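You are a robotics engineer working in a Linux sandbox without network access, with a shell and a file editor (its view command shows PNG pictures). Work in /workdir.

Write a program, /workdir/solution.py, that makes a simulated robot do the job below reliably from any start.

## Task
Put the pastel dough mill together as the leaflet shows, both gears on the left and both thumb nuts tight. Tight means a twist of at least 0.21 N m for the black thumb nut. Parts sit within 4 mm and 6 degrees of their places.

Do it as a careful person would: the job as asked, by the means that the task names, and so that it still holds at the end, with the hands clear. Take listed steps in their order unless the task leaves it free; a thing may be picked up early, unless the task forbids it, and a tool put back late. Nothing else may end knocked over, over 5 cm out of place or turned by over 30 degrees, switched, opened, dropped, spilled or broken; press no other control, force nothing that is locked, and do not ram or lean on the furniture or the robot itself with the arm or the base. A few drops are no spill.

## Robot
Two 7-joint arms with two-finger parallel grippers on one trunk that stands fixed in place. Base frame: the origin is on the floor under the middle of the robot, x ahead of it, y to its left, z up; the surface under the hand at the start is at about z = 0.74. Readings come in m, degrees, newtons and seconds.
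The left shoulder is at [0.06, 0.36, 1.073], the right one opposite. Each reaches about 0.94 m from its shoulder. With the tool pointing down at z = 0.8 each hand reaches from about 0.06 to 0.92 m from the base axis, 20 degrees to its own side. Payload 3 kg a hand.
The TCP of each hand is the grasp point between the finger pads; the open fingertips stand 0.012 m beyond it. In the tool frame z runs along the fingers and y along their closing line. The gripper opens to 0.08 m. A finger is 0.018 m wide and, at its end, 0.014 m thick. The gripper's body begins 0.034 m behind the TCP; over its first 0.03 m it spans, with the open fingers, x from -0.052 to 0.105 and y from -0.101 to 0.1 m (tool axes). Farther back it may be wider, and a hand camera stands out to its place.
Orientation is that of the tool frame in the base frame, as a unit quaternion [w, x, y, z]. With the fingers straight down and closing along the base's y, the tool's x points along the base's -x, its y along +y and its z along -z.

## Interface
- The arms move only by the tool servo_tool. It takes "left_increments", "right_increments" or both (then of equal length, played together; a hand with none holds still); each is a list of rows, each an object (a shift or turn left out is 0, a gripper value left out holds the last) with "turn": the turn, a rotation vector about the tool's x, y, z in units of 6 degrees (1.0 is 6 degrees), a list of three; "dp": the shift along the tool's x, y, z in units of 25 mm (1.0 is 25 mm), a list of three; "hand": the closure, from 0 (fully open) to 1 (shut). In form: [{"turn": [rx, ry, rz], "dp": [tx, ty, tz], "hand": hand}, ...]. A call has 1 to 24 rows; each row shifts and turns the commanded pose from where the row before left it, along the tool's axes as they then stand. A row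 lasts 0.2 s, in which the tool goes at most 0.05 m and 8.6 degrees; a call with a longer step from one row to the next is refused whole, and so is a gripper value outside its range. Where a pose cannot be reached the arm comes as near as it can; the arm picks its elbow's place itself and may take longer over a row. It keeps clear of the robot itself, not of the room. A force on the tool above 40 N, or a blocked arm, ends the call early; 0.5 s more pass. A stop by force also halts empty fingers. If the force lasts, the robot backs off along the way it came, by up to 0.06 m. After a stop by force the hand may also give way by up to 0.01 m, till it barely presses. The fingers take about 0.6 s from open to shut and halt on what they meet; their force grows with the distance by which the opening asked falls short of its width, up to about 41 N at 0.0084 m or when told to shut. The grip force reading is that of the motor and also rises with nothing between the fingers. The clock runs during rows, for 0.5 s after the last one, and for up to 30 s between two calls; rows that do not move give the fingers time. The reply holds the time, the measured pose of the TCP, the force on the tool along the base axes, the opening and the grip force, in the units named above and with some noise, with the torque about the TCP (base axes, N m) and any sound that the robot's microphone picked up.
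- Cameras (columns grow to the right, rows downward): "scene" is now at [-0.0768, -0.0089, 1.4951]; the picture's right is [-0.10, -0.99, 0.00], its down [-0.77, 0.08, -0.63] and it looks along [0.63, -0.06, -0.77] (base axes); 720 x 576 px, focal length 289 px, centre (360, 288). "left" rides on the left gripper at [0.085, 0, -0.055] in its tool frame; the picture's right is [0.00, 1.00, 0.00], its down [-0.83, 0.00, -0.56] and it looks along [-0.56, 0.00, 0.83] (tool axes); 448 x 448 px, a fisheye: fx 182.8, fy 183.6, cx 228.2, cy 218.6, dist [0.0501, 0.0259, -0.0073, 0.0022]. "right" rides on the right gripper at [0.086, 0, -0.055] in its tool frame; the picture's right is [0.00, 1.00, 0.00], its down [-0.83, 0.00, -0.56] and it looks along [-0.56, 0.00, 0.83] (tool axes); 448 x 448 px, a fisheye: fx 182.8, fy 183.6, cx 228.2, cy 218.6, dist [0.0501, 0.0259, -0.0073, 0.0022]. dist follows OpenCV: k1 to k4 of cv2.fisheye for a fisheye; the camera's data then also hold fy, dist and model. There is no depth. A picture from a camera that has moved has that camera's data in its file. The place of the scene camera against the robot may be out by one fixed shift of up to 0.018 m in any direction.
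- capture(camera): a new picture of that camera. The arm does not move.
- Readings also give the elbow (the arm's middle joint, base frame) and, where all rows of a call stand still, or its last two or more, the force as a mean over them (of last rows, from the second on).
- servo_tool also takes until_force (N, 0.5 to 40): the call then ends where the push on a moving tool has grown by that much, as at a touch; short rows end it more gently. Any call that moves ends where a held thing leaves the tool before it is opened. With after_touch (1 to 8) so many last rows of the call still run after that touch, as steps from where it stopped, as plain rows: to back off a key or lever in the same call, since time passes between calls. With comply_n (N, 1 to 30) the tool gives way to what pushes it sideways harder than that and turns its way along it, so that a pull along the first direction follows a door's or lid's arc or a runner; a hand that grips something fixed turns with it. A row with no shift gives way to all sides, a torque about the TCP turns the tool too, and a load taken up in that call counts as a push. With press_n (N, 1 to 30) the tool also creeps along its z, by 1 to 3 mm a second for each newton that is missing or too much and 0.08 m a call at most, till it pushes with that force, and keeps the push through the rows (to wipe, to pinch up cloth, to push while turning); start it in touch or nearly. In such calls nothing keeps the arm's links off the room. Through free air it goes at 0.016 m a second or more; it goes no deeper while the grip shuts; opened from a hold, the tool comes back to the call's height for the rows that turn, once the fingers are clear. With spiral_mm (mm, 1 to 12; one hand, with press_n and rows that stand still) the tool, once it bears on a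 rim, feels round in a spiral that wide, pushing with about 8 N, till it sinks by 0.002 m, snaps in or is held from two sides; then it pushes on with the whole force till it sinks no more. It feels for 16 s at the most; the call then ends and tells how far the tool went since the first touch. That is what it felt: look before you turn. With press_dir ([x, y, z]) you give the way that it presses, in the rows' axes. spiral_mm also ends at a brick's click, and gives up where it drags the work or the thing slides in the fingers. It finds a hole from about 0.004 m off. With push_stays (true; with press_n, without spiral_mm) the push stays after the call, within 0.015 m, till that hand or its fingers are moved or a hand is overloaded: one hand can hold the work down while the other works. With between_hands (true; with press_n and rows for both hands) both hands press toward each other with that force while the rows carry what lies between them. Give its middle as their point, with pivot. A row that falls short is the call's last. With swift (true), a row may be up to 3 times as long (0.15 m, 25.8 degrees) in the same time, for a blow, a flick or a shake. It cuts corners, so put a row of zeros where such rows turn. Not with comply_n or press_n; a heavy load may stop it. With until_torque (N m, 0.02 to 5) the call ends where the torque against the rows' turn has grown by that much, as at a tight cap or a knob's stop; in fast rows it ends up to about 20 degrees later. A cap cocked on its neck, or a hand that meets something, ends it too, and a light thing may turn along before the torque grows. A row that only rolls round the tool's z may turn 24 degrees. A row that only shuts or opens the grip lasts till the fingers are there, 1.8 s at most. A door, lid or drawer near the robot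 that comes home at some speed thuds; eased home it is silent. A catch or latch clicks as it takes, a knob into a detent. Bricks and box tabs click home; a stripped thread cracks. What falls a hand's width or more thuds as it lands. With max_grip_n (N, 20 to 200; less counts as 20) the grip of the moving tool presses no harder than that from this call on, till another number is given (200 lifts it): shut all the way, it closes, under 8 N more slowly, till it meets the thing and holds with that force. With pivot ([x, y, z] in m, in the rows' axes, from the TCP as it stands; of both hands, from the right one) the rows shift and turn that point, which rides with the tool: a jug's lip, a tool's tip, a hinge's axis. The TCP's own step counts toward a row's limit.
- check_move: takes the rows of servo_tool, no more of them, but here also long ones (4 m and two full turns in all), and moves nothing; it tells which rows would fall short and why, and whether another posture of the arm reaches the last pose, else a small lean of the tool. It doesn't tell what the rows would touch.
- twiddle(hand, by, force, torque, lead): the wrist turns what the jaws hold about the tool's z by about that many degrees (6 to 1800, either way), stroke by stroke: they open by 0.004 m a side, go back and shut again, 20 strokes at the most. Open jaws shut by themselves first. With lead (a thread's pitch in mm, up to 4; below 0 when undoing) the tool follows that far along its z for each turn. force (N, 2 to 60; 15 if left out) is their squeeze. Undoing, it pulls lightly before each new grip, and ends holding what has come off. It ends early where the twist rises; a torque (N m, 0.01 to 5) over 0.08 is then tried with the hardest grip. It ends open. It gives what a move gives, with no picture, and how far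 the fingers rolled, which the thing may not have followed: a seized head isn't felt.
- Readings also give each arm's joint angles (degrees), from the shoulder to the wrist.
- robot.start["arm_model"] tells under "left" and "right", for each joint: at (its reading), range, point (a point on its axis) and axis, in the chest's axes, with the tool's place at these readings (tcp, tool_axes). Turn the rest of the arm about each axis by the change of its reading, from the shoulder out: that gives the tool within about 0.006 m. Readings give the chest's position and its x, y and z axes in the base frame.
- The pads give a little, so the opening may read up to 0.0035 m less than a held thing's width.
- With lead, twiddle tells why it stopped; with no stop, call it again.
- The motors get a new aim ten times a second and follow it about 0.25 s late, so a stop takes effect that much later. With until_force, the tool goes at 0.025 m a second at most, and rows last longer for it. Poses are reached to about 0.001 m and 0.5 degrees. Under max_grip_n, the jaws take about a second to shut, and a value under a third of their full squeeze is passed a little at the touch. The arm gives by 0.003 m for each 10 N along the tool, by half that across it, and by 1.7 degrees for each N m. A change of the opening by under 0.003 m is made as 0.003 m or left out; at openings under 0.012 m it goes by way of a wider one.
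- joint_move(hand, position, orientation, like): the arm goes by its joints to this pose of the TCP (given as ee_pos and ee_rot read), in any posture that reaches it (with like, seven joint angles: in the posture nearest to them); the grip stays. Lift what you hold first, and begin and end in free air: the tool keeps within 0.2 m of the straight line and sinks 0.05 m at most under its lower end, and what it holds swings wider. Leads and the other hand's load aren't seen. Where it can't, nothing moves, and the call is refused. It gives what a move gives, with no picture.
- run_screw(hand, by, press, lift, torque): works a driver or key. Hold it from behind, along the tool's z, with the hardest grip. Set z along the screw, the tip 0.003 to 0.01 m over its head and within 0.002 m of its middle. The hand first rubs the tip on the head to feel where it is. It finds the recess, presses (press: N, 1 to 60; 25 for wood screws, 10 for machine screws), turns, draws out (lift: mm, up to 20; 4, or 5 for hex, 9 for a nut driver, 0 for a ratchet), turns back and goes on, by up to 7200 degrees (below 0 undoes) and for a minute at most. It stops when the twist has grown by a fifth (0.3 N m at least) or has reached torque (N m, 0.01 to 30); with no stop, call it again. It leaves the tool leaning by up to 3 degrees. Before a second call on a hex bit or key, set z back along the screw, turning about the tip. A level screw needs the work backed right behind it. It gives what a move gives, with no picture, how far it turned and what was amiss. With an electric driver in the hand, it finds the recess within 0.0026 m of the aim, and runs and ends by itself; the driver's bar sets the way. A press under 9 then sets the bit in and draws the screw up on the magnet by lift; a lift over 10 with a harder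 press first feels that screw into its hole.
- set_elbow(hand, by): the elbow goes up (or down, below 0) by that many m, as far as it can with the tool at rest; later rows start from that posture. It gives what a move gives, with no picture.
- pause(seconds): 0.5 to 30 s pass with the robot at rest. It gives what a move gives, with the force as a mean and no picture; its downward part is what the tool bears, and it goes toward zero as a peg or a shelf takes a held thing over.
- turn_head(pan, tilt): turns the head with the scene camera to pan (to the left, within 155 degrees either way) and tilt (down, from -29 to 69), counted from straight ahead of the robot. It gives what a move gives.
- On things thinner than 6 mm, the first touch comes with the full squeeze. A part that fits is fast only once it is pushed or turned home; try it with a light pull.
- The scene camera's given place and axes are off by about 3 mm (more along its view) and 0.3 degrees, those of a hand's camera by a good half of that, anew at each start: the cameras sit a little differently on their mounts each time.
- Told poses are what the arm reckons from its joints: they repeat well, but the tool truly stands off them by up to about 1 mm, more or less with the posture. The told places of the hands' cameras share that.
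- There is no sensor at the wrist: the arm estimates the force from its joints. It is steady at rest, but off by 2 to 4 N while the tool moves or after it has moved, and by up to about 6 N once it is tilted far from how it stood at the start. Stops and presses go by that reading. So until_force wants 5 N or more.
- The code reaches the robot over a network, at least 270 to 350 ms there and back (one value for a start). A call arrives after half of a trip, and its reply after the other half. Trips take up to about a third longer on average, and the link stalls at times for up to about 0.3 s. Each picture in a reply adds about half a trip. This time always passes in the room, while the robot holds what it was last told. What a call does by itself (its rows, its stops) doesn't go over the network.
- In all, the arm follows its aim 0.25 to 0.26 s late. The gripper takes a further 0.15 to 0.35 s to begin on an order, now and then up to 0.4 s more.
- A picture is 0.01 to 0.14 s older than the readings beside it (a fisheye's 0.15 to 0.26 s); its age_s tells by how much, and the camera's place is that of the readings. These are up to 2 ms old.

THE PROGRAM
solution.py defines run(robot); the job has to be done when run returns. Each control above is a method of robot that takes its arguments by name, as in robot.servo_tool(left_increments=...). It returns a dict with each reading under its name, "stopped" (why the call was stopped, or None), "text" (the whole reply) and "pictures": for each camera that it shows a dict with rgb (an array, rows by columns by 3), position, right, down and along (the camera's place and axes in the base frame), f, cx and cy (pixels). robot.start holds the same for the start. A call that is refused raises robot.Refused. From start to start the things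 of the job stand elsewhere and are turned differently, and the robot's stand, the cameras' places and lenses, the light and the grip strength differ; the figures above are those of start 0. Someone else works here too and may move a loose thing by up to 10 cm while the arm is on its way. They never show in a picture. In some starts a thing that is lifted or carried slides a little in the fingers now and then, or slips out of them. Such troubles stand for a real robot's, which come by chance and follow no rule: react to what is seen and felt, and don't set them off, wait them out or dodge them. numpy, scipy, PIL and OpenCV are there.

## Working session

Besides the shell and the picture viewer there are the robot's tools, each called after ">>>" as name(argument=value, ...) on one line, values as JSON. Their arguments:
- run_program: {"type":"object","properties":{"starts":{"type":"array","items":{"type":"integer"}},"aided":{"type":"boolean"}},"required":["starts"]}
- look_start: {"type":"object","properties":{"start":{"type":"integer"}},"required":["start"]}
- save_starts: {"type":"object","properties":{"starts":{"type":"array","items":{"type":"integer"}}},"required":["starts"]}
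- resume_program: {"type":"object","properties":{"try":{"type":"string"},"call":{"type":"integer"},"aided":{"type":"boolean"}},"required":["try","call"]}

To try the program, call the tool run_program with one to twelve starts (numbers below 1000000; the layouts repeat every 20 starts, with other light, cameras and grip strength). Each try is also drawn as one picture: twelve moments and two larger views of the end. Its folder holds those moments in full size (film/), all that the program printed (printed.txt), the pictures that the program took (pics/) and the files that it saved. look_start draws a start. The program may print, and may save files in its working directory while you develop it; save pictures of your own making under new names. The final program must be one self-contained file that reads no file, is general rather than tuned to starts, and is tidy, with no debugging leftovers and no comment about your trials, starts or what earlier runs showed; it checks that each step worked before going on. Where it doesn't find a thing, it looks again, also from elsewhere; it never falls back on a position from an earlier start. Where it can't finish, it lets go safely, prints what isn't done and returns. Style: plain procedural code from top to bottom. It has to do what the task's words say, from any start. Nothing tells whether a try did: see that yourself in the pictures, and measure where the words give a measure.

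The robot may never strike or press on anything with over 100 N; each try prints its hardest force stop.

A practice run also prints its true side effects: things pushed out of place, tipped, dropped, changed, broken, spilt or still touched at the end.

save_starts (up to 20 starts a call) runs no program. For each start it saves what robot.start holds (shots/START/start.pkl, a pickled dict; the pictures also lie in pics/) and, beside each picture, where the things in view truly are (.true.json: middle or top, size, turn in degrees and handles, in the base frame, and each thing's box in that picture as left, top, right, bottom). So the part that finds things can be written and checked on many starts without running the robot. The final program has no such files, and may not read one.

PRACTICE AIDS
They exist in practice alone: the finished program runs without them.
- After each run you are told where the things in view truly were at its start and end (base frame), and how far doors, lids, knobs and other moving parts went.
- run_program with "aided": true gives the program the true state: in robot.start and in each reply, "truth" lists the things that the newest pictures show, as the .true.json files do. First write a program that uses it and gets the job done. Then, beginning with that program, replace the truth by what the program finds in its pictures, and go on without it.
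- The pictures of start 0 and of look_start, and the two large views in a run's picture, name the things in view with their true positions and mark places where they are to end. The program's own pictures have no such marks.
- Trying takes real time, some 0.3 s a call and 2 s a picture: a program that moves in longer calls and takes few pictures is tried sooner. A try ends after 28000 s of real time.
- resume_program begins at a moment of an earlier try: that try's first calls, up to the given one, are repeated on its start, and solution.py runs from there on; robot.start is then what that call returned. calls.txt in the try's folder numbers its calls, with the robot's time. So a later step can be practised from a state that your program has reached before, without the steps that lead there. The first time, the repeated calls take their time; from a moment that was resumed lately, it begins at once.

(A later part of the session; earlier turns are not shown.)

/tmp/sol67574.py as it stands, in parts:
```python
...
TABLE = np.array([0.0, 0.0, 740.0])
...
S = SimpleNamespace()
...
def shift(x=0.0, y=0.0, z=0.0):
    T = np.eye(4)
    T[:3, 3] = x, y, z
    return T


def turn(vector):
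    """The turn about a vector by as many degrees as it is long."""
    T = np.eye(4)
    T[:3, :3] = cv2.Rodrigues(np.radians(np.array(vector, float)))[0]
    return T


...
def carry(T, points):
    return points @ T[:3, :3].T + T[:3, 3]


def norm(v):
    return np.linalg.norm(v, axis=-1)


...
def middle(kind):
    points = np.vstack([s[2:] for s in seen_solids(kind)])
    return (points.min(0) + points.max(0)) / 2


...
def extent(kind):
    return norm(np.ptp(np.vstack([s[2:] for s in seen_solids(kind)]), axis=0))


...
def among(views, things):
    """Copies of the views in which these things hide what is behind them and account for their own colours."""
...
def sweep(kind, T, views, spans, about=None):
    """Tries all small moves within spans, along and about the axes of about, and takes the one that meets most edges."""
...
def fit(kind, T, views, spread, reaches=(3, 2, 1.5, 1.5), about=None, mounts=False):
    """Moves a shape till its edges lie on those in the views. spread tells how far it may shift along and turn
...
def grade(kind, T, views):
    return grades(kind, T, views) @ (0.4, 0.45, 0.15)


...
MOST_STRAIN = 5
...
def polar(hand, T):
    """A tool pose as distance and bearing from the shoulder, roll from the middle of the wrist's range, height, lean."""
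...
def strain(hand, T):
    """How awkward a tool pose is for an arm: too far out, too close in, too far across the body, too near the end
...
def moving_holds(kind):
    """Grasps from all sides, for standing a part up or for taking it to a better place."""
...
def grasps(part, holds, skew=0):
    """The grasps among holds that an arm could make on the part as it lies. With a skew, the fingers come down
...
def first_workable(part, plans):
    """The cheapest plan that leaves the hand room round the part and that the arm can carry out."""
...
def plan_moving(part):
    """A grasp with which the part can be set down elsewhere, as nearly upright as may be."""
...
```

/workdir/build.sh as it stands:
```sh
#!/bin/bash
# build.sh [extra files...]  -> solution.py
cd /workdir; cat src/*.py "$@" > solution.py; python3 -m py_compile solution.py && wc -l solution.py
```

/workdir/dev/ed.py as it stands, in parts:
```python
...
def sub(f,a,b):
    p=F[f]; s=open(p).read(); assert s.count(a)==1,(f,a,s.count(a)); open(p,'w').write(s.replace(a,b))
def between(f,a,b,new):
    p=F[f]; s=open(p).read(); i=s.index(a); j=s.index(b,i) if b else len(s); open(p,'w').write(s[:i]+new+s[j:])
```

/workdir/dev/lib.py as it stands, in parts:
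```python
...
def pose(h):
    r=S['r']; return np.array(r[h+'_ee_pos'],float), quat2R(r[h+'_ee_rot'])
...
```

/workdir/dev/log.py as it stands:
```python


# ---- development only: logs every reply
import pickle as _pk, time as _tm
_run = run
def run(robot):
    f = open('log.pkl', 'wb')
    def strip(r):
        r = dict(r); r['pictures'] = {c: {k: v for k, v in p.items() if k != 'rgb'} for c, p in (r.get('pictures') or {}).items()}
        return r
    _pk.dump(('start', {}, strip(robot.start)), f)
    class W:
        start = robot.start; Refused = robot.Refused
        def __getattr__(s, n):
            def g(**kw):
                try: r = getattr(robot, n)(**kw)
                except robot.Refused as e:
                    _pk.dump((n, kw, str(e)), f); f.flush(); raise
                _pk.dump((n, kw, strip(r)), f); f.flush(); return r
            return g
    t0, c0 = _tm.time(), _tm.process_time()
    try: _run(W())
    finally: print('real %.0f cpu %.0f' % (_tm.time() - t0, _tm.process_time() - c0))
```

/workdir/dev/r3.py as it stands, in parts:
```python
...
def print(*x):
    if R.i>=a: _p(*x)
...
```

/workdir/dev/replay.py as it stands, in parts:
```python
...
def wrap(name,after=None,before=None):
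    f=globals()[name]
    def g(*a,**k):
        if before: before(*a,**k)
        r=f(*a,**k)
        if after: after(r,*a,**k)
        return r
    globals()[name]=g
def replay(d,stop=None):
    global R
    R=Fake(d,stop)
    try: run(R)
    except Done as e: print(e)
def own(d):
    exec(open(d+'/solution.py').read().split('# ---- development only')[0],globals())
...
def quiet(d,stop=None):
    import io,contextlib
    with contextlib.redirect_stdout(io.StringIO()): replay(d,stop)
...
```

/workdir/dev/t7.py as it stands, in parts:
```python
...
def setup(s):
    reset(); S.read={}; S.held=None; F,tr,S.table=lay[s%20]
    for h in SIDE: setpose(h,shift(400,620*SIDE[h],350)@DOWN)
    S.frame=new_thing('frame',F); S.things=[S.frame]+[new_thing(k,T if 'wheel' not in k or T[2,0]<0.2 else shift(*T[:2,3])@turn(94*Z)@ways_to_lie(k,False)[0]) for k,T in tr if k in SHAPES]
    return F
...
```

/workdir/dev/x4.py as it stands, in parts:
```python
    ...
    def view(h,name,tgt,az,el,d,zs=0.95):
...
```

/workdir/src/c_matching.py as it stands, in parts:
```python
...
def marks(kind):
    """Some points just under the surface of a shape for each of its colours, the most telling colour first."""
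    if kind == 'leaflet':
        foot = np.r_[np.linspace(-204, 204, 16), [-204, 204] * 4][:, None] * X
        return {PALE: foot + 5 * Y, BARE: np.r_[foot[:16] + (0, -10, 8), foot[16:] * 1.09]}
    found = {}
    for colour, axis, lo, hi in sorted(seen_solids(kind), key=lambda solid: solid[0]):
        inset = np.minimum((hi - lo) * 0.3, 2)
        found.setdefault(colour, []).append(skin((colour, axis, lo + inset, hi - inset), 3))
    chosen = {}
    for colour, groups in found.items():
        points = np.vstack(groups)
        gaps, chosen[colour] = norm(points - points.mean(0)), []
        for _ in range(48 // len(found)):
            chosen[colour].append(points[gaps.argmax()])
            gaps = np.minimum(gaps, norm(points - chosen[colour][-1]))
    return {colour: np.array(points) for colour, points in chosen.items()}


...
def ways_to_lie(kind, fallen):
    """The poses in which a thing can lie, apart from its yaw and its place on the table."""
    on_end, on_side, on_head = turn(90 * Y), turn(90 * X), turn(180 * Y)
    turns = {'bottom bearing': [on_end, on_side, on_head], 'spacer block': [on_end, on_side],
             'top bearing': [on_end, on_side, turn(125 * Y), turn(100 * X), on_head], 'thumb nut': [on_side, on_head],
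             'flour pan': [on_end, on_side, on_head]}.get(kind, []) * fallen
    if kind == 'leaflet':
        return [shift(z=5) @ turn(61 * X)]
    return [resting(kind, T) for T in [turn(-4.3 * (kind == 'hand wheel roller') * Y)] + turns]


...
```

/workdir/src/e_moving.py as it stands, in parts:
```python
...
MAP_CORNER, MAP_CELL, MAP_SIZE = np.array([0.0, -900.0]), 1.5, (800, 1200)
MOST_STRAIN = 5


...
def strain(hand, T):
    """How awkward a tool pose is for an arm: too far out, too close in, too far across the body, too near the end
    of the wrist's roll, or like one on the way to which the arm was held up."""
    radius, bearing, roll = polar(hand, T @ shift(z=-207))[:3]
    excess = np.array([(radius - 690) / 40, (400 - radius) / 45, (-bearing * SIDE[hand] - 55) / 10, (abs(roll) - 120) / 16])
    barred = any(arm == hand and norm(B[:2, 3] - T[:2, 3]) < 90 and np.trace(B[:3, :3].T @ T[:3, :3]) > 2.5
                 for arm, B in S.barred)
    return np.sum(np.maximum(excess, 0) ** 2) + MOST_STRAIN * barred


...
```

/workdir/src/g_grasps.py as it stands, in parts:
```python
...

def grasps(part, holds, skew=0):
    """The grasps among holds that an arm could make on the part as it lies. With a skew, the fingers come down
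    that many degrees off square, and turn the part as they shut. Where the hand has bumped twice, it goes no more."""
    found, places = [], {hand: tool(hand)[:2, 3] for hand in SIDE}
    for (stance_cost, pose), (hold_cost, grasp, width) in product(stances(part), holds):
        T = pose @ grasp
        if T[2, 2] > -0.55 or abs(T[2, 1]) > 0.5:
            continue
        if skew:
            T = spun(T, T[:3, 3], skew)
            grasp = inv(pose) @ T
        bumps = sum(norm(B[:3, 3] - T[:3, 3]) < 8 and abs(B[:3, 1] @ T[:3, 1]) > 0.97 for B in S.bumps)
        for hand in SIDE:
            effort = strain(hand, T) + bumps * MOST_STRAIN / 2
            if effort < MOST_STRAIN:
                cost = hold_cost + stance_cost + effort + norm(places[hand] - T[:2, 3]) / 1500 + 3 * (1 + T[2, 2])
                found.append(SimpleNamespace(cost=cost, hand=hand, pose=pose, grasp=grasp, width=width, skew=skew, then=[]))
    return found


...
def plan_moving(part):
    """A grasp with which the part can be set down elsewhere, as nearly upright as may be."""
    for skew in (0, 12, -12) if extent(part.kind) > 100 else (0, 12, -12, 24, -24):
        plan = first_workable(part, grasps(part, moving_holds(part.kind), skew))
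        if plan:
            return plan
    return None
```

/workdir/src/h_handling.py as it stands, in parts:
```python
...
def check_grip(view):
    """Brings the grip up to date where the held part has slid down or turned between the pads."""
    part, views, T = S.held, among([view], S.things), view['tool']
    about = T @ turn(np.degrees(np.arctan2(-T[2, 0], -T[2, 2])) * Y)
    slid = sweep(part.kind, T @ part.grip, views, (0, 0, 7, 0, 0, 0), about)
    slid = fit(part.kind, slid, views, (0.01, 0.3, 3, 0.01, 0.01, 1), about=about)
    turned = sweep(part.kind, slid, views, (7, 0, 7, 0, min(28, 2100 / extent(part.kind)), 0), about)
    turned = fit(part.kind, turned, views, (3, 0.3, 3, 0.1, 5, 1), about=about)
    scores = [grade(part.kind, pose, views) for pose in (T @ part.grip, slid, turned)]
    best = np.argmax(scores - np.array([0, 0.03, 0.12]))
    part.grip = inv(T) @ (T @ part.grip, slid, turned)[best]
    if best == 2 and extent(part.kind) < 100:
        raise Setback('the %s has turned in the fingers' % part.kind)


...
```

```bash
cd /workdir; cat > /tmp/yaw.py <<'EOF'
exec(open('/workdir/dev/replay.py').read())
def newgrip(view):
    part, views, T = S.held, among([view], S.things), view['tool']
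    about = T @ turn(np.degrees(np.arctan2(-T[2, 0], -T[2, 2])) * Y)
    slid = sweep(part.kind, T @ part.grip, views, (0, 0, 7, 0, 0, 21), about)
    slid = fit(part.kind, slid, views, (0.01, 0.3, 3, 0.01, 0.01, 5), about=about)
    return slid,[grade(part.kind,p,views) for p in (T@part.grip,slid)]
def yw(T): return np.degrees(np.arctan2(T[1,0],T[0,0]))
for d in sys.argv[1:]:
    own(d); n=[0]
    def b(view):
        if S.held.kind!='top bearing': return
        T=view['tool']; old=T@S.held.grip
        tr=[t for t in R.L[R.i][2].get('truth') or [] if t['name']=='top bearing' and t['centre'][2]>0.85]
        if not tr: return
        t=min(tr,key=lambda t:norm(np.array(t['centre'])*1000-TABLE-carry(old,middle('top bearing'))))
        new,sc=newgrip(view); e=lambda P:(yw(P)-t['yaw']-90+90)%180-90
        n[0]+=1
        if n[0]<8 or n[0]%4==0: print(d[-7:],R.i,'tilt',t['tilt'],'old %.1f new %.1f dz %.1f'%(e(old),e(new),new[2,3]-old[2,3]),np.round(sc,2),file=sys.stderr)
    wrap('check_grip',None,b)
    quiet(d)
EOF
(python3 /tmp/yaw.py runs/017_start67 runs/017_start65 runs/017_start63 runs/017_start7[3-5] 2>/tmp/y1 &  python3 /tmp/yaw.py runs/017_start7[6-9] runs/017_start80  2>/tmp/y2; wait); cat /tmp/y1 /tmp/y2; ls -d runs/017*
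```

```text
start67 353 tilt 0 old 7.9 new -0.8 dz -0.2 [0.43 0.75]
start67 356 tilt 0 old 7.9 new -1.0 dz -0.3 [0.43 0.76]
start67 361 tilt 0 old 7.9 new -1.1 dz -0.3 [0.42 0.77]
start67 366 tilt 0 old 7.9 new -1.1 dz -0.3 [0.44 0.77]
start67 371 tilt 0 old 7.9 new -0.9 dz -0.2 [0.42 0.77]
start67 376 tilt 1 old 7.5 new -1.3 dz -0.3 [0.41 0.77]
start67 381 tilt 2 old 7.9 new 1.1 dz -0.3 [0.42 0.76]
start67 386 tilt 2 old 9.0 new 0.4 dz -0.1 [0.45 0.74]
start67 406 tilt 1 old 9.0 new 0.2 dz 0.0 [0.43 0.74]
start67 451 tilt 0 old -7.8 new -0.8 dz 1.0 [0.48 0.75]
start67 469 tilt 0 old -8.2 new -0.6 dz 1.2 [0.48 0.74]
start67 489 tilt 0 old -7.7 new 0.2 dz -0.0 [0.49 0.73]
start67 509 tilt 1 old -8.6 new -0.8 dz 1.5 [0.48 0.75]
start67 546 tilt 0 old -4.7 new 0.5 dz -0.5 [0.5  0.73]
start67 581 tilt 0 old -1.6 new -1.0 dz 1.9 [0.69 0.7 ]
start65 269 tilt 0 old -1.2 new -1.2 dz 1.7 [0.63 0.68]
start65 272 tilt 1 old -0.7 new -0.4 dz 0.0 [0.67 0.67]
start65 301 tilt 1 old 0.1 new -0.4 dz 1.9 [0.73 0.76]
start65 304 tilt 0 old 0.1 new -0.3 dz 1.8 [0.74 0.76]
start63 332 tilt 0 old -0.1 new -0.2 dz 1.2 [0.72 0.78]
start63 335 tilt 0 old -0.1 new -0.1 dz -1.3 [0.75 0.74]
start63 364 tilt 0 old -0.1 new -0.2 dz 2.2 [0.68 0.68]
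start63 367 tilt 1 old -0.1 new -0.3 dz 0.2 [0.68 0.68]
start74 259 tilt 0 old 0.6 new 0.6 dz 0.2 [0.69 0.69]
start74 262 tilt 0 old 1.0 new 1.0 dz -0.2 [0.67 0.68]
start74 289 tilt 0 old -1.2 new -1.2 dz 0.1 [0.73 0.73]
start74 292 tilt 0 old -1.2 new -0.8 dz -0.3 [0.72 0.74]
start77 319 tilt 1 old -1.3 new -0.9 dz 2.1 [0.72 0.76]
start77 322 tilt 0 old -1.1 new -1.3 dz -0.1 [0.73 0.73]
start77 348 tilt 0 old -0.9 new -0.9 dz 1.7 [0.68 0.7 ]
start77 351 tilt 0 old -0.7 new -0.6 dz 0.2 [0.69 0.69]
start78 303 tilt 0 old 1.2 new 0.7 dz 0.7 [0.71 0.74]
start78 306 tilt 0 old 1.1 new 0.4 dz 0.0 [0.72 0.73]
start78 335 tilt 0 old -0.2 new -0.6 dz -0.1 [0.75 0.75]
start78 338 tilt 0 old 0.2 new -0.3 dz -0.3 [0.76 0.77]
start80 259 tilt 0 old -0.0 new 0.2 dz 0.1 [0.73 0.73]
start80 262 tilt 0 old -0.0 new -0.3 dz 0.1 [0.7  0.72]
start80 290 tilt 0 old -0.3 new -0.9 dz 1.9 [0.65 0.67]
start80 293 tilt 0 old 0.1 new 0.0 dz 0.7 [0.65 0.65]
runs/017_start63
runs/017_start64
runs/017_start65
runs/017_start66
runs/017_start67
runs/017_start70
runs/017_start71
runs/017_start72
runs/017_start74
runs/017_start77
runs/017_start78
runs/017_start80
```

```bash
cd /workdir; cat dev/ed.py; cat dev/t7.py; cat dev/mc.py
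```

```text
import glob,os
F={os.path.basename(p)[0]:p for p in glob.glob('/workdir/src/*.py')}
def sub(f,a,b):
    p=F[f]; s=open(p).read(); assert s.count(a)==1,(f,a,s.count(a)); open(p,'w').write(s.replace(a,b))
def between(f,a,b,new):
    p=F[f]; s=open(p).read(); i=s.index(a); j=s.index(b,i) if b else len(s); open(p,'w').write(s[:i]+new+s[j:])
exec(open('/workdir/dev/off.py').read())
def setpose(h,T):
    S.read[h+'_ee_pos']=(T[:3,3]+TABLE)/1000; S.read[h+'_ee_rot']=np.roll(Rotation.from_matrix(T[:3,:3]).as_quat(),1); S.read[h+'_width']=0.08
park=lambda h:None; within_reach=lambda h,p:True
lay=pickle.load(open('dev/layouts.pkl','rb'))
def setup(s):
    reset(); S.read={}; S.held=None; F,tr,S.table=lay[s%20]
    for h in SIDE: setpose(h,shift(400,620*SIDE[h],350)@DOWN)
    S.frame=new_thing('frame',F); S.things=[S.frame]+[new_thing(k,T if 'wheel' not in k or T[2,0]<0.2 else shift(*T[:2,3])@turn(94*Z)@ways_to_lie(k,False)[0]) for k,T in tr if k in SHAPES]
    return F
def travel(h,T): setpose(h,shift(z=60)@T)
def ease(h,T,*a): setpose(h,T); return True
def set_opening(h,w): return True
def move(p,pl):
    p.hand,p.width,p.grip=pl.hand,pl.width,inv(pl.grasp); S.things=without(S.things,p); S.held=p; setpose(pl.hand,pl.pose@pl.grasp); set_aside()
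if __name__=='__main__':
  for s in map(int,sys.argv[1:]):
    F=setup(s); out=[]; t0=time.time()
    for st in STEPS:
      for go in range(4):
        parts=sorted([t for t in S.things if t.kind==st.kind and not t.seated],key=lambda part: norm(part.pose[:3, 3] - (S.frame.pose @ st.seat)[:3, 3]))
        for p in parts:
            pl=plan_fitting(p,st)
            if pl: break
        if pl:
            T=pl.pose@pl.grasp
            if pl.cost>4: out.append(f"{st.kind[:5]}:{pl.hand[0]} c{pl.cost:.1f}"+(f" lean{angle(-Z,T[:3,2]):.0f}" if angle(-Z,T[:3,2])>5 else '')+(f" g{(pl.opening-pl.width)/2:.0f}" if pl.opening-pl.width<20 else ''))
            setpose(pl.hand,pl.then[0]); setpose(OTHER[pl.hand],shift(400,-620*SIDE[pl.hand],350)@DOWN); break
        pl=plan_moving(p); out.append(f"{st.kind[:5]}:MOVE {pl and (round(pl.cost,1),pl.width)}")
        if not pl: break
        move(p,pl)
      p.pose=F@st.seat; p.seated=True
    print(s,' '.join(out),'%.0fs'%(time.time()-t0),flush=True)
"""coverage of the planner for parts that fell somewhere near their place"""
__name__='x'
exec(open('/workdir/dev/t7.py').read())
rng=np.random.default_rng(int(sys.argv[1])); fails=[]; tally={}
t0=time.time()
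while time.time()-t0<float(sys.argv[2]):
    s=rng.choice(list(lay)); n=rng.choice([0,1,2,2,4,5,7,8,10,10,11,11]); F=setup(s)
    for st in STEPS[:n]:
        p=[t for t in S.things if t.kind==st.kind and not t.seated][0]; p.pose=F@st.seat; p.seated=True
    st=STEPS[n]; ps=[t for t in S.things if t.kind==st.kind and not t.seated]; p=ps[0]
    H=height_map(without(S.things,p),2); W=ways_to_lie(p.kind,True)
    for _ in range(200):
        w=rng.integers(1,len(W))
        T=shift(*(carry(p.pose,middle(p.kind))[:2]+rng.normal(0,45,2)))@turn(rng.uniform(0,360)*Z)@shift(*-carry(W[w],middle(p.kind))[:2])@W[w]
        pts=carry(T,cloud(p.kind,4.0))
        if not H[map_cells(pts)].any() and on_table(pts,3).all(): break
    else: continue
    p.pose=T; res=None; hist=[]
    for go in range(5):
        if plan_fitting(p,st): res=go; break
        pl=plan_moving(p)
        q=p
        if not pl:
            for q in sorted([t for t in S.things if t is not p and not t.seated and t.kind not in FIXTURES and gap(p,t)<90],key=lambda thing: -carry(thing.pose, cloud(thing.kind, 4.0))[:, 2].max()):
                pl=plan_moving(q)
                if pl: print('  blocker',q.kind,'for',p.kind); break
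        if not pl: res='none'; break
        if pl.skew: print('  skew',pl.skew,p.kind); pl.grasp=inv(spun(pl.pose,(pl.pose@pl.grasp)[:3,3],pl.skew))@pl.pose@pl.grasp
        try: move(q,pl)
        except Setback: res='spot'; break
        hist.append(float(round(p.pose[2,2],1)))
    tally.setdefault((p.kind[:9],int(w)),[]).append(res)
    if not isinstance(res,int): fails.append((s,n,T)); print('FAIL',res,s,n,p.kind,w,desc(T),hist,flush=True)
print(*[k[0][:5]+str(k[1])+':'+''.join(str(r)[0] for r in tally[k]) for k in sorted(tally)])
pickle.dump(fails,open('/tmp/fails%s.pkl'%sys.argv[1],'wb'))
```

```bash
cd /workdir; cp -r src old/src_017; python3 - <<'EOF'
exec(open('/workdir/dev/ed.py').read())
sub('h','''    slid = sweep(part.kind, T @ part.grip, views, (0, 0, 7, 0, 0, 0), about)
    slid = fit(part.kind, slid, views, (0.01, 0.3, 3, 0.01, 0.01, 1), about=about)
''','''    by_stem = part.kind == 'top bearing' and part.width < 17
    slid = sweep(part.kind, T @ part.grip, views, (0, 0, 7, 0, 0, 21 * by_stem), about)
    slid = fit(part.kind, slid, views, (0.01, 0.3, 3, 0.01, 0.01, 5 if by_stem else 1), about=about)
''')
between('c',"    turns = {'bottom bearing'","    if kind == 'leaflet':\n        return [shift(z=5)",'''    turns = {'bottom bearing': [on_end, on_side, on_head],
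             'spacer block': [on_end, on_side],
             'top bearing': [on_end, on_side, turn(125 * Y), turn(100 * X), on_head],
             'thumb nut': [on_side, turn(68 * X), on_head],
             'flour pan': [on_end, on_side, on_head]}.get(kind, []) * fallen
''')
sub('e',"MOST_STRAIN = 5\n","MOST_STRAIN, UTMOST_STRAIN = 5, 8\n")
sub('e',"** 2) + MOST_STRAIN * barred","** 2) + UTMOST_STRAIN * barred")
sub('g',"def grasps(part, holds, skew=0):","def grasps(part, holds, skew=0, most_strain=MOST_STRAIN):")
sub('g','''            effort = strain(hand, T) + bumps * MOST_STRAIN / 2
            if effort < MOST_STRAIN:
''','''            effort = strain(hand, T) + 2.5 * bumps ** 2
            if effort < most_strain:
''')
sub('g','''    for skew in (0, 12, -12) if extent(part.kind) > 100 else (0, 12, -12, 24, -24):
        plan = first_workable(part, grasps(part, moving_holds(part.kind), skew))
''','''    skews = (0, 12, -12) if extent(part.kind) > 100 else (0, 12, -12, 24, -24)
    for most_strain, skew in product((MOST_STRAIN, UTMOST_STRAIN), skews):
        plan = first_workable(part, grasps(part, moving_holds(part.kind), skew, most_strain))
''')
EOF
cat > /tmp/t66b.py <<'EOF'
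__name__='x'
exec(open('/workdir/dev/t7.py').read())
F=setup(6); p=[t for t in S.things if t.kind=='bottom bearing' and t.pose[0,3]>700][0]; p.pose=shift(831.3,11,0)@turn(-128*Z)
pl=plan_moving(p); print(pl.hand,pl.cost,pl.skew,polar(pl.hand,pl.pose@pl.grasp@shift(z=-207)))
EOF
python3 /tmp/t66b.py; (python3 dev/mc.py 11 300 > /tmp/m1 & python3 dev/mc.py 12 300 > /tmp/m2; wait); cat /tmp/m1 /tmp/m2
```

```text
right 9.904276764218293 0 [802.47  23.79 -16.79 220.56  12.61  -9.85]
  skew 12 thumb nut
  skew 24 spacer block
  skew -12 thumb nut
botto1:12 botto2:221211222 botto3:22222 flour1:111 flour2:1 flour3:2 space1:111 space2:22121111111111 thumb1:121111122211 thumb2:1211 thumb3:22222222222 top b1:2 top b2:21 top b3:2 top b4:2 top b5:22
  blocker thumb nut for thumb nut
botto1:21112 botto2:2 botto3:2222 flour1:12 flour2:121 flour3:222 space1:111111 space2:11111122 thumb1:132121111111 thumb2:1112122 thumb3:2322222222 top b1:21 top b3:22 top b4:1 top b5:2222
```

```bash
cd /workdir; python3 - <<'EOF'
exec(open('/workdir/dev/ed.py').read())
sub('g',"product((MOST_STRAIN, UTMOST_STRAIN), skews)","product(np.linspace(MOST_STRAIN, UTMOST_STRAIN, 3), skews)")
EOF
python3 /tmp/t66b.py; ./build.sh dev/log.py
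```

```text
right 8.104350542927554 12 [787.68  21.74  -2.74 210.15  21.57 -10.52]
1498 solution.py
```

>>> run_program(starts=[65,66,67,81,82,83,88,89,93,95,96,99], aided=true)

```text
start 65: the program ran to its end; ended at 1188 s after 406 calls; force stops 0; side effects: none; picture: runs/018_start65/film.png
truly, at the start (base frame, m): flour pan middle [0.499, 0.249, 0.751], turned 178.0 degrees; bottom bearing middle [0.399, 0.362, 0.751], turned 27.0 degrees; bottom bearing middle [0.525, 0.45, 0.751], turned 129.0 degrees; hand wheel roller middle [0.626, -0.038, 0.769], turned 41.0 degrees; spacer block middle [0.342, 0.372, 0.761], turned -20.0 degrees; spacer block middle [0.367, 0.184, 0.761], turned -80.0 degrees; plain roller middle [0.403, -0.244, 0.78], turned -83.0 degrees; top bearing middle [0.382, 0.236, 0.761], turned -131.0 degrees; top bearing middle [0.64, 0.285, 0.761], turned 27.0 degrees; top plate middle [0.367, 0.035, 0.758], turned -91.0 degrees; black thumb nut middle [0.291, -0.085, 0.752], turned 3.0 degrees; black thumb nut middle [0.31, -0.162, 0.752], turned -60.0 degrees; roller rest middle [0.444, -0.246, 0.761], turned -83.0 degrees
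truly, at the end (base frame, m): flour pan middle [0.508, 0.05, 0.759], turned 90.0 degrees; bottom bearing middle [0.508, -0.025, 0.791], turned 90.0 degrees; hand wheel roller middle [0.508, 0.033, 0.802], turned -90.0 degrees; spacer block middle [0.508, -0.025, 0.823], turned -90.0 degrees; spacer block middle [0.508, 0.125, 0.823], turned 91.0 degrees; plain roller middle [0.508, 0.057, 0.844], turned -90.0 degrees; top bearing middle [0.508, 0.125, 0.865], turned -89.0 degrees; top bearing middle [0.508, -0.025, 0.865], turned 90.0 degrees; top plate middle [0.507, 0.05, 0.872], turned -90.0 degrees; black thumb nut middle [0.486, 0.125, 0.888], turned -174.0 degrees; black thumb nut middle [0.53, -0.025, 0.888], turned 125.0 degrees
The mill is together.
real 1196 cpu 60

start 66: the program ran to its end; ended at 1263 s after 426 calls; force stops 0; side effects: none; picture: runs/018_start66/film.png
truly, at the start (base frame, m): flour pan middle [0.524, 0.367, 0.751], turned 61.0 degrees; bottom bearing middle [0.787, 0.058, 0.751], turned -36.0 degrees; bottom bearing middle [0.519, 0.27, 0.751], turned 133.0 degrees; hand wheel roller middle [0.682, -0.239, 0.78], turned -55.0 degrees; spacer block middle [0.605, 0.212, 0.761], turned 173.0 degrees; spacer block middle [0.448, 0.02, 0.761], turned -112.0 degrees; plain roller middle [0.602, -0.265, 0.78], turned -55.0 degrees; top bearing middle [0.649, 0.378, 0.761], turned -170.0 degrees; top bearing middle [0.637, 0.281, 0.761], turned -68.0 degrees; top plate middle [0.525, 0.05, 0.758], turned -90.0 degrees; black thumb nut middle [0.487, -0.193, 0.752], turned -178.0 degrees; black thumb nut middle [0.471, -0.299, 0.752], turned -115.0 degrees; roller rest middle [0.639, -0.248, 0.761],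 turned -55.0 degrees; leaflet middle [0.91, 0.318, 0.873], turned -86.0 degrees; wooden rest middle [0.525, 0.05, 0.747], turned -90.0 degrees
truly, at the end (base frame, m): flour pan middle [0.657, 0.051, 0.759], turned -90.0 degrees; bottom bearing middle [0.658, -0.025, 0.791], turned 89.0 degrees; hand wheel roller middle [0.658, 0.033, 0.802], turned -90.0 degrees; spacer block middle [0.658, 0.125, 0.823], turned 90.0 degrees; spacer block middle [0.658, -0.025, 0.823], turned 90.0 degrees; plain roller middle [0.658, 0.057, 0.844], turned -90.0 degrees; top bearing middle [0.658, -0.026, 0.865], turned 90.0 degrees; top bearing middle [0.658, 0.125, 0.865], turned -89.0 degrees; top plate middle [0.659, 0.05, 0.872], turned -90.0 degrees; black thumb nut middle [0.636, 0.125, 0.888], turned -13.0 degrees; black thumb nut middle [0.68, -0.025, 0.888], turned -96.0 degrees
At 111 s, not everything lies where it was seen.
The mill is together.
real 1257 cpu 66

start 67: the program ran to its end; ended at 1334 s after 465 calls; force stops 0; side effects: none; picture: runs/018_start67/film.png
truly, at the start (base frame, m): flour pan middle [0.574, 0.37, 0.751], turned 100.0 degrees; bottom bearing middle [0.557, 0.214, 0.751], turned 99.0 degrees; bottom bearing middle [0.511, 0.265, 0.751], turned -175.0 degrees; hand wheel roller middle [0.646, -0.269, 0.78], turned -106.0 degrees; spacer block middle [0.485, 0.367, 0.761], turned 150.0 degrees; spacer block middle [0.626, 0.211, 0.761], turned -103.0 degrees; plain roller middle [0.576, -0.225, 0.78], turned -106.0 degrees; top bearing middle [0.365, 0.237, 0.761], turned 103.0 degrees; top bearing middle [0.422, 0.219, 0.761], turned -140.0 degrees; top plate middle [0.424, 0.086, 0.758], turned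 -85.0 degrees; black thumb nut middle [0.47, -0.094, 0.752], turned 169.0 degrees; black thumb nut middle [0.432, -0.211, 0.752], turned -148.0 degrees; roller rest middle [0.613, -0.242, 0.761], turned -106.0 degrees; leaflet middle [0.809, 0.326, 0.873], turned -90.0 degrees; wooden rest middle [0.424, 0.086, 0.747], turned -85.0 degrees
truly, at the end (base frame, m): flour pan middle [0.559, 0.05, 0.759], turned 90.0 degrees; hand wheel roller middle [0.558, 0.032, 0.802], turned -90.0 degrees; spacer block middle [0.558, -0.025, 0.823], turned 90.0 degrees; spacer block middle [0.558, 0.125, 0.823], turned 90.0 degrees; plain roller middle [0.558, 0.057, 0.844], turned -90.0 degrees; top bearing middle [0.558, -0.025, 0.865], turned 90.0 degrees; top bearing middle [0.558, 0.125, 0.865], turned 90.0 degrees; top plate middle [0.558, 0.05, 0.872], turned -90.0 degrees; black thumb nut middle [0.536, 0.125, 0.888], turned -70.0 degrees; black thumb nut middle [0.58, -0.025, 0.888], turned 158.0 degrees
At 494 s, the spacer block slipped out of the fingers.
The mill is together.
real 1347 cpu 86

start 81: the program ran to its end; ended at 1334 s after 450 calls; force stops 0; side effects: none; picture: runs/018_start81/film.png
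truly, at the start (base frame, m): flour pan middle [0.596, 0.276, 0.751], turned 98.0 degrees; bottom bearing middle [0.427, 0.25, 0.751], turned -124.0 degrees; bottom bearing middle [0.559, 0.123, 0.751], turned -72.0 degrees; hand wheel roller middle [0.747, -0.181, 0.769], turned 59.0 degrees; spacer block middle [0.724, -0.015, 0.761], turned -142.0 degrees; spacer block middle [0.618, 0.157, 0.761], turned 93.0 degrees; plain roller middle [0.543, -0.357, 0.78], turned -89.0 degrees; top bearing middle [0.516, 0.41, 0.761], turned 142.0 degrees; top bearing middle [0.5, 0.221, 0.761], turned 77.0 degrees; top plate middle [0.453, -0.076, 0.758], turned -84.0 degrees; black thumb nut middle [0.474, -0.219, 0.752], turned 86.0 degrees; black thumb nut middle [0.48, -0.31, 0.752], turned -69.0 degrees; roller rest middle [0.583, -0.363, 0.761], turned -89.0 degrees; wooden rest middle [0.453, -0.076, 0.747], turned -84.0 degrees; leaflet middle [0.955, 0.196, 0.873], turned -89.0 degrees
truly, at the end (base frame, m): flour pan middle [0.608, -0.049, 0.759], turned 90.0 degrees; bottom bearing middle [0.608, -0.125, 0.791], turned 90.0 degrees; hand wheel roller middle [0.608, -0.068, 0.802], turned -90.0 degrees; spacer block middle [0.608, 0.025, 0.823], turned 90.0 degrees; spacer block middle [0.608, -0.125, 0.823], turned 90.0 degrees; plain roller middle [0.608, -0.043, 0.844], turned -90.0 degrees; top bearing middle [0.608, -0.126, 0.865], turned 90.0 degrees; top bearing middle [0.608, 0.025, 0.865], turned 91.0 degrees; top plate middle [0.609, -0.05, 0.872], turned -90.0 degrees; black thumb nut middle [0.586, 0.025, 0.888], turned -82.0 degrees; black thumb nut middle [0.63, -0.125, 0.888], turned 115.0 degrees
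The mill is together.
real 1362 cpu 75

start 82: the program ran to its end; ended at 1286 s after 454 calls; force stops 0; side effects: none; picture: runs/018_start82/film.png
truly, at the start (base frame, m): flour pan middle [0.514, 0.334, 0.751], turned 178.0 degrees; bottom bearing middle [0.379, 0.086, 0.751], turned -148.0 degrees; bottom bearing middle [0.516, 0.177, 0.751], turned 80.0 degrees; hand wheel roller middle [0.679, -0.29, 0.773], turned 173.0 degrees; spacer block middle [0.611, 0.125, 0.761], turned 120.0 degrees; spacer block middle [0.331, 0.302, 0.761], turned -86.0 degrees; plain roller middle [0.516, -0.236, 0.78], turned -111.0 degrees; top bearing middle [0.501, 0.251, 0.761], turned 100.0 degrees; top bearing middle [0.313, 0.239, 0.761], turned -15.0 degrees; top plate middle [0.382, -0.119, 0.758], turned -85.0 degrees; black thumb nut middle [0.395, -0.254, 0.752], turned 141.0 degrees; black thumb nut middle [0.307, -0.26, 0.752], turned 155.0 degrees; leaflet middle [0.83, 0.277, 0.873], turned -84.0 degrees; roller rest middle [0.551, -0.256, 0.761], turned -111.0 degrees; wooden rest middle [0.382, -0.119, 0.747], turned -85.0 degrees
truly, at the end (base frame, m): flour pan middle [0.507, 0.0, 0.759], turned 90.0 degrees; bottom bearing middle [0.508, -0.075, 0.791], turned -90.0 degrees; hand wheel roller middle [0.508, -0.018, 0.802], turned -90.0 degrees; spacer block middle [0.508, 0.075, 0.823], turned 91.0 degrees; spacer block middle [0.508, -0.075, 0.823], turned -91.0 degrees; plain roller middle [0.508, 0.007, 0.844], turned -90.0 degrees; top bearing middle [0.508, 0.075, 0.865], turned -90.0 degrees; top bearing middle [0.508, -0.075, 0.865], turned 90.0 degrees; top plate middle [0.509, 0.001, 0.872], turned -90.0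 degrees; black thumb nut middle [0.486, 0.075, 0.888], turned -83.0 degrees; black thumb nut middle [0.53, -0.075, 0.888], turned -34.0 degrees
At 245 s, the fingers did not get the bottom bearing as planned.
The mill is together.
real 1315 cpu 77

start 83: the program ran to its end; ended at 1357 s after 484 calls; force stops 0; side effects: none; picture: runs/018_start83/film.png
truly, at the start (base frame, m): flour pan middle [0.501, 0.368, 0.751], turned -82.0 degrees; bottom bearing middle [0.592, -0.118, 0.751], turned 179.0 degrees; bottom bearing middle [0.62, 0.282, 0.751], turned -67.0 degrees; hand wheel roller middle [0.609, -0.281, 0.777], turned 58.0 degrees; spacer block middle [0.33, 0.171, 0.761], turned -118.0 degrees; spacer block middle [0.511, 0.202, 0.761], turned 177.0 degrees; plain roller middle [0.453, -0.273, 0.78], turned -89.0 degrees; top bearing middle [0.652, -0.06, 0.761], turned 80.0 degrees; top bearing middle [0.437, 0.255, 0.761], turned 25.0 degrees; top plate middle [0.377, 0.039, 0.758], turned -81.0 degrees; black thumb nut middle [0.347, -0.161, 0.752], turned -141.0 degrees; black thumb nut middle [0.384, -0.284, 0.752], turned -55.0 degrees; roller rest middle [0.493, -0.279, 0.761], turned -89.0 degrees; leaflet middle [0.802, 0.208, 0.873], turned -91.0 degrees; wooden rest middle [0.377, 0.039, 0.747], turned -81.0 degrees
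truly, at the end (base frame, m): flour pan middle [0.508, 0.0, 0.759], turned -90.0 degrees; bottom bearing middle [0.508, -0.075, 0.791], turned -90.0 degrees; hand wheel roller middle [0.508, -0.017, 0.802], turned -90.0 degrees; spacer block middle [0.508, -0.075, 0.823], turned -90.0 degrees; spacer block middle [0.508, 0.075, 0.823], turned -90.0 degrees; plain roller middle [0.508, 0.006, 0.844], turned -90.0 degrees; top bearing middle [0.508, -0.075, 0.865], turned 89.0 degrees; top bearing middle [0.508, 0.075, 0.865], turned -91.0 degrees; top plate middle [0.508, 0.0, 0.872], turned -89.0 degrees; black thumb nut middle [0.486, 0.075, 0.888], turned 140.0 degrees; black thumb nut middle [0.53, -0.075, 0.888], turned 154.0 degrees
At 180 s, the bottom bearing slipped out of the fingers.
The mill is together.
real 1343 cpu 85

start 88: the program ran to its end; ended at 1213 s after 430 calls; force stops 0; side effects: none; picture: runs/018_start88/film.png
truly, at the start (base frame, m): flour pan middle [0.736, 0.403, 0.751], turned -37.0 degrees; bottom bearing middle [0.616, 0.481, 0.751], turned 93.0 degrees; bottom bearing middle [0.738, -0.03, 0.751], turned 34.0 degrees; hand wheel roller middle [0.712, -0.195, 0.78], turned -83.0 degrees; spacer block middle [0.411, 0.235, 0.761], turned 51.0 degrees; spacer block middle [0.59, 0.225, 0.761], turned -147.0 degrees; plain roller middle [0.629, -0.182, 0.78], turned -83.0 degrees; top bearing middle [0.66, 0.228, 0.761], turned -53.0 degrees; top bearing middle [0.427, 0.334, 0.761], turned -80.0 degrees; top plate middle [0.439, 0.024, 0.758], turned -80.0 degrees; black thumb nut middle [0.511, -0.149, 0.752], turned 81.0 degrees; black thumb nut middle [0.458, -0.239, 0.752], turned 72.0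 degrees; roller rest middle [0.67, -0.184, 0.761], turned -83.0 degrees; wooden rest middle [0.439, 0.024, 0.747], turned -80.0 degrees
truly, at the end (base frame, m): flour pan middle [0.608, 0.049, 0.759], turned -90.0 degrees; bottom bearing middle [0.608, -0.025, 0.791], turned -90.0 degrees; hand wheel roller middle [0.608, 0.033, 0.802], turned -90.0 degrees; spacer block middle [0.608, -0.025, 0.823], turned -90.0 degrees; spacer block middle [0.608, 0.124, 0.823], turned 90.0 degrees; plain roller middle [0.608, 0.057, 0.844], turned -90.0 degrees; top bearing middle [0.608, 0.125, 0.865], turned -90.0 degrees; top bearing middle [0.608, -0.025, 0.865], turned -90.0 degrees; top plate middle [0.609, 0.05, 0.872], turned -90.0 degrees; black thumb nut middle [0.586, 0.125, 0.888], turned -101.0 degrees; black thumb nut middle [0.63, -0.025, 0.888], turned -18.0 degrees
The mill is together.
real 1207 cpu 67

start 89: the program ran to its end; ended at 1372 s after 490 calls; force stops 0; side effects: none; picture: runs/018_start89/film.png
truly, at the start (base frame, m): flour pan middle [0.396, 0.261, 0.751], turned -107.0 degrees; bottom bearing middle [0.603, 0.264, 0.751], turned 80.0 degrees; bottom bearing middle [0.524, 0.321, 0.751], turned -104.0 degrees; hand wheel roller middle [0.776, -0.096, 0.769], turned -124.0 degrees; spacer block middle [0.341, 0.112, 0.761], turned 110.0 degrees; spacer block middle [0.62, 0.153, 0.761], turned 93.0 degrees; plain roller middle [0.509, -0.3, 0.78], turned -96.0 degrees; top bearing middle [0.498, 0.269, 0.761], turned 173.0 degrees; top bearing middle [0.557, 0.46, 0.761], turned -102.0 degrees; top plate middle [0.424, 0.038, 0.758], turned -101.0 degrees; black thumb nut middle [0.457, -0.161,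 0.752], turned -79.0 degrees; black thumb nut middle [0.402, -0.17, 0.752], turned -12.0 degrees; leaflet middle [0.849, 0.285, 0.873], turned -83.0 degrees; roller rest middle [0.548, -0.31, 0.761], turned -96.0 degrees
truly, at the end (base frame, m): flour pan middle [0.557, 0.0, 0.759], turned -90.0 degrees; bottom bearing middle [0.558, -0.075, 0.791], turned 90.0 degrees; hand wheel roller middle [0.558, -0.017, 0.802], turned -90.0 degrees; spacer block middle [0.558, -0.075, 0.823], turned -90.0 degrees; spacer block middle [0.558, 0.075, 0.823], turned -90.0 degrees; plain roller middle [0.558, 0.007, 0.844], turned -90.0 degrees; top bearing middle [0.558, 0.074, 0.865], turned -90.0 degrees; top bearing middle [0.558, -0.075, 0.865], turned 90.0 degrees; top plate middle [0.557, 0.0, 0.872], turned -90.0 degrees; black thumb nut middle [0.58, -0.075, 0.888], turned -89.0 degrees; black thumb nut middle [0.536, 0.075, 0.888], turned -35.0 degrees
At 261 s, the fingers did not get the bottom bearing as planned.
At 857 s, the thumb nut has left its stud.
The mill is together.
real 1336 cpu 71

start 93: the program ran to its end; ended at 1280 s after 446 calls; force stops 0; side effects: none; picture: runs/018_start93/film.png
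truly, at the start (base frame, m): flour pan middle [0.507, 0.357, 0.751], turned 90.0 degrees; bottom bearing middle [0.686, -0.1, 0.751], turned 62.0 degrees; bottom bearing middle [0.363, 0.147, 0.751], turned 68.0 degrees; hand wheel roller middle [0.67, -0.267, 0.769], turned 75.0 degrees; spacer block middle [0.557, 0.186, 0.761], turned 114.0 degrees; spacer block middle [0.531, 0.105, 0.761], turned 158.0 degrees; plain roller middle [0.466, -0.322, 0.78], turned -81.0 degrees; top bearing middle [0.339, 0.05, 0.761], turned 14.0 degrees; top bearing middle [0.643, 0.068, 0.761], turned 53.0 degrees; top plate middle [0.419, -0.05, 0.758], turned -100.0 degrees; black thumb nut middle [0.39, -0.355, 0.752], turned -52.0 degrees; black thumb nut middle [0.369, -0.436, 0.752], turned -137.0 degrees; leaflet middle [0.801, 0.213, 0.873], turned -92.0 degrees; roller rest middle [0.507, -0.322, 0.761], turned -81.0 degrees
truly, at the end (base frame, m): flour pan middle [0.558, -0.1, 0.759], turned 90.0 degrees; bottom bearing middle [0.558, -0.175, 0.791], turned -89.0 degrees; bottom bearing middle [0.558, -0.024, 0.791], turned -90.0 degrees; hand wheel roller middle [0.558, -0.117, 0.802], turned -90.0 degrees; spacer block middle [0.558, -0.175, 0.823], turned 90.0 degrees; spacer block middle [0.558, -0.025, 0.823], turned 90.0 degrees; plain roller middle [0.558, -0.093, 0.844], turned -90.0 degrees; top bearing middle [0.558, -0.175, 0.865], turned -91.0 degrees; top bearing middle [0.558, -0.024, 0.865], turned -90.0 degrees; top plate middle [0.558, -0.1, 0.872], turned -90.0 degrees; black thumb nut middle [0.536, -0.025, 0.888], turned 145.0 degrees; black thumb nut middle [0.58, -0.175, 0.888], turned 68.0 degrees
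At 1022 s, not everything lies where it was seen.
The mill is together.
real 1287 cpu 69

start 95: the program ran to its end; ended at 1200 s after 408 calls; force stops 0; side effects: none; picture: runs/018_start95/film.png
truly, at the start (base frame, m): flour pan middle [0.559, 0.28, 0.751], turned 174.0 degrees; bottom bearing middle [0.564, 0.111, 0.751], turned 130.0 degrees; bottom bearing middle [0.425, 0.214, 0.751], turned -146.0 degrees; hand wheel roller middle [0.722, -0.333, 0.773], turned -155.0 degrees; spacer block middle [0.673, 0.204, 0.761], turned -132.0 degrees; spacer block middle [0.361, 0.284, 0.761], turned -46.0 degrees; plain roller middle [0.562, -0.374, 0.78], turned -69.0 degrees; top bearing middle [0.463, 0.116, 0.761], turned -46.0 degrees; top bearing middle [0.395, 0.126, 0.761], turned 110.0 degrees; top plate middle [0.39, -0.059, 0.758], turned -80.0 degrees; black thumb nut middle [0.45, -0.233, 0.752], turned -92.0 degrees; black thumb nut middle [0.432, -0.42, 0.752], turned -24.0 degrees; roller rest middle [0.602, -0.366, 0.761], turned -69.0 degrees; wooden rest middle [0.39, -0.059, 0.747], turned -80.0 degrees; leaflet middle [0.898, 0.19, 0.873], turned -94.0 degrees
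truly, at the end (base frame, m): flour pan middle [0.558, -0.052, 0.759], turned 90.0 degrees; bottom bearing middle [0.558, -0.125, 0.791], turned -90.0 degrees; hand wheel roller middle [0.558, -0.066, 0.802], turned -90.0 degrees; spacer block middle [0.558, 0.025, 0.823], turned 90.0 degrees; spacer block middle [0.558, -0.125, 0.823], turned 90.0 degrees; plain roller middle [0.558, -0.044, 0.844], turned -90.0 degrees; top bearing middle [0.558, 0.025, 0.865], turned -89.0 degrees; top bearing middle [0.558, -0.125, 0.865], turned -90.0 degrees; top plate middle [0.558, -0.05, 0.872], turned -90.0 degrees; black thumb nut middle [0.536, 0.025, 0.888], turned 89.0 degrees; black thumb nut middle [0.58, -0.125, 0.888], turned 0.0 degrees
The mill is together.
real 1212 cpu 61

start 96: the program ran to its end; ended at 1210 s after 423 calls; force stops 0; side effects: none; picture: runs/018_start96/film.png
truly, at the start (base frame, m): flour pan middle [0.577, 0.296, 0.751], turned 121.0 degrees; bottom bearing middle [0.386, 0.367, 0.751], turned -107.0 degrees; bottom bearing middle [0.449, 0.443, 0.751], turned 163.0 degrees; hand wheel roller middle [0.561, 0.051, 0.769], turned 94.0 degrees; spacer block middle [0.313, 0.28, 0.761], turned -45.0 degrees; spacer block middle [0.374, 0.285, 0.761], turned -133.0 degrees; plain roller middle [0.42, -0.243, 0.78], turned -91.0 degrees; top bearing middle [0.318, 0.23, 0.761], turned -75.0 degrees; top bearing middle [0.334, 0.436, 0.761], turned 73.0 degrees; top plate middle [0.307, 0.036, 0.758], turned -109.0 degrees; black thumb nut middle [0.264, -0.154, 0.752], turned 116.0 degrees; black thumb nut middle [0.304, -0.224, 0.752], turned 50.0 degrees; leaflet middle [0.756, 0.342, 0.873], turned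 -91.0 degrees; roller rest middle [0.46, -0.25, 0.761], turned -91.0 degrees
truly, at the end (base frame, m): flour pan middle [0.458, 0.05, 0.759], turned 90.0 degrees; bottom bearing middle [0.458, -0.025, 0.791], turned 90.0 degrees; hand wheel roller middle [0.459, 0.033, 0.802], turned -90.0 degrees; spacer block middle [0.458, -0.025, 0.823], turned -90.0 degrees; spacer block middle [0.458, 0.125, 0.823], turned -90.0 degrees; plain roller middle [0.458, 0.057, 0.844], turned -90.0 degrees; top bearing middle [0.458, 0.125, 0.865], turned -89.0 degrees; top bearing middle [0.458, -0.026, 0.865], turned 90.0 degrees; top plate middle [0.458, 0.05, 0.872], turned -90.0 degrees; black thumb nut middle [0.436, 0.125, 0.888], turned 47.0 degrees; black thumb nut middle [0.48, -0.025, 0.888], turned 8.0 degrees
The mill is together.
real 1226 cpu 68

start 99: the program ran to its end; ended at 1623 s after 649 calls; force stops 0; side effects: none; picture: runs/018_start99/film.png
truly, at the start (base frame, m): flour pan middle [0.506, 0.134, 0.751], turned 176.0 degrees; bottom bearing middle [0.296, 0.331, 0.751], turned 144.0 degrees; bottom bearing middle [0.527, 0.38, 0.751], turned -39.0 degrees; hand wheel roller middle [0.604, -0.269, 0.78], turned -113.0 degrees; spacer block middle [0.571, -0.063, 0.761], turned 72.0 degrees; spacer block middle [0.456, 0.285, 0.761], turned -73.0 degrees; plain roller middle [0.54, -0.216, 0.78], turned -113.0 degrees; top bearing middle [0.252, 0.269, 0.761], turned 88.0 degrees; top bearing middle [0.26, 0.155, 0.761], turned 18.0 degrees; top plate middle [0.306, -0.002, 0.758], turned -61.0 degrees; black thumb nut middle [0.32, -0.182, 0.752], turned 175.0 degrees; black thumb nut middle [0.255, -0.331,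 0.752], turned 74.0 degrees; roller rest middle [0.574, -0.237, 0.761], turned -113.0 degrees; leaflet middle [0.737, 0.176, 0.873], turned -85.0 degrees
truly, at the end (base frame, m): flour pan middle [0.458, -0.051, 0.759], turned 90.0 degrees; hand wheel roller middle [0.458, -0.067, 0.802], turned -90.0 degrees; spacer block middle [0.458, 0.025, 0.823], turned 90.0 degrees; spacer block middle [0.458, -0.126, 0.823], turned -90.0 degrees; plain roller middle [0.458, -0.043, 0.844], turned -90.0 degrees; top bearing middle [0.458, -0.126, 0.865], turned -90.0 degrees; top bearing middle [0.458, 0.025, 0.865], turned -90.0 degrees; top plate middle [0.458, -0.05, 0.872], turned -90.0 degrees; black thumb nut middle [0.436, 0.025, 0.888], turned 102.0 degrees; black thumb nut middle [0.402, -0.376, 0.754], turned -79.0 degrees
At 1064 s, the thumb nut slipped out of the fingers.
At 1107 s, not everything lies where it was seen.
At 1145 s, not everything lies where it was seen.
At 1174 s, not everything lies where it was seen.
At 1203 s, not everything lies where it was seen.
At 1245 s, not everything lies where it was seen.
At 1294 s, not everything lies where it was seen.
At 1346 s, the fingers did not get the thumb nut as planned.
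At 1383 s, not everything lies where it was seen.
At 1445 s, not everything lies where it was seen.
At 1475 s, not everything lies where it was seen.
At 1514 s, the fingers did not get the thumb nut as planned.
At 1556 s, the fingers did not get the thumb nut as planned.
Not done: thumb nut
real 1502 cpu 117
```

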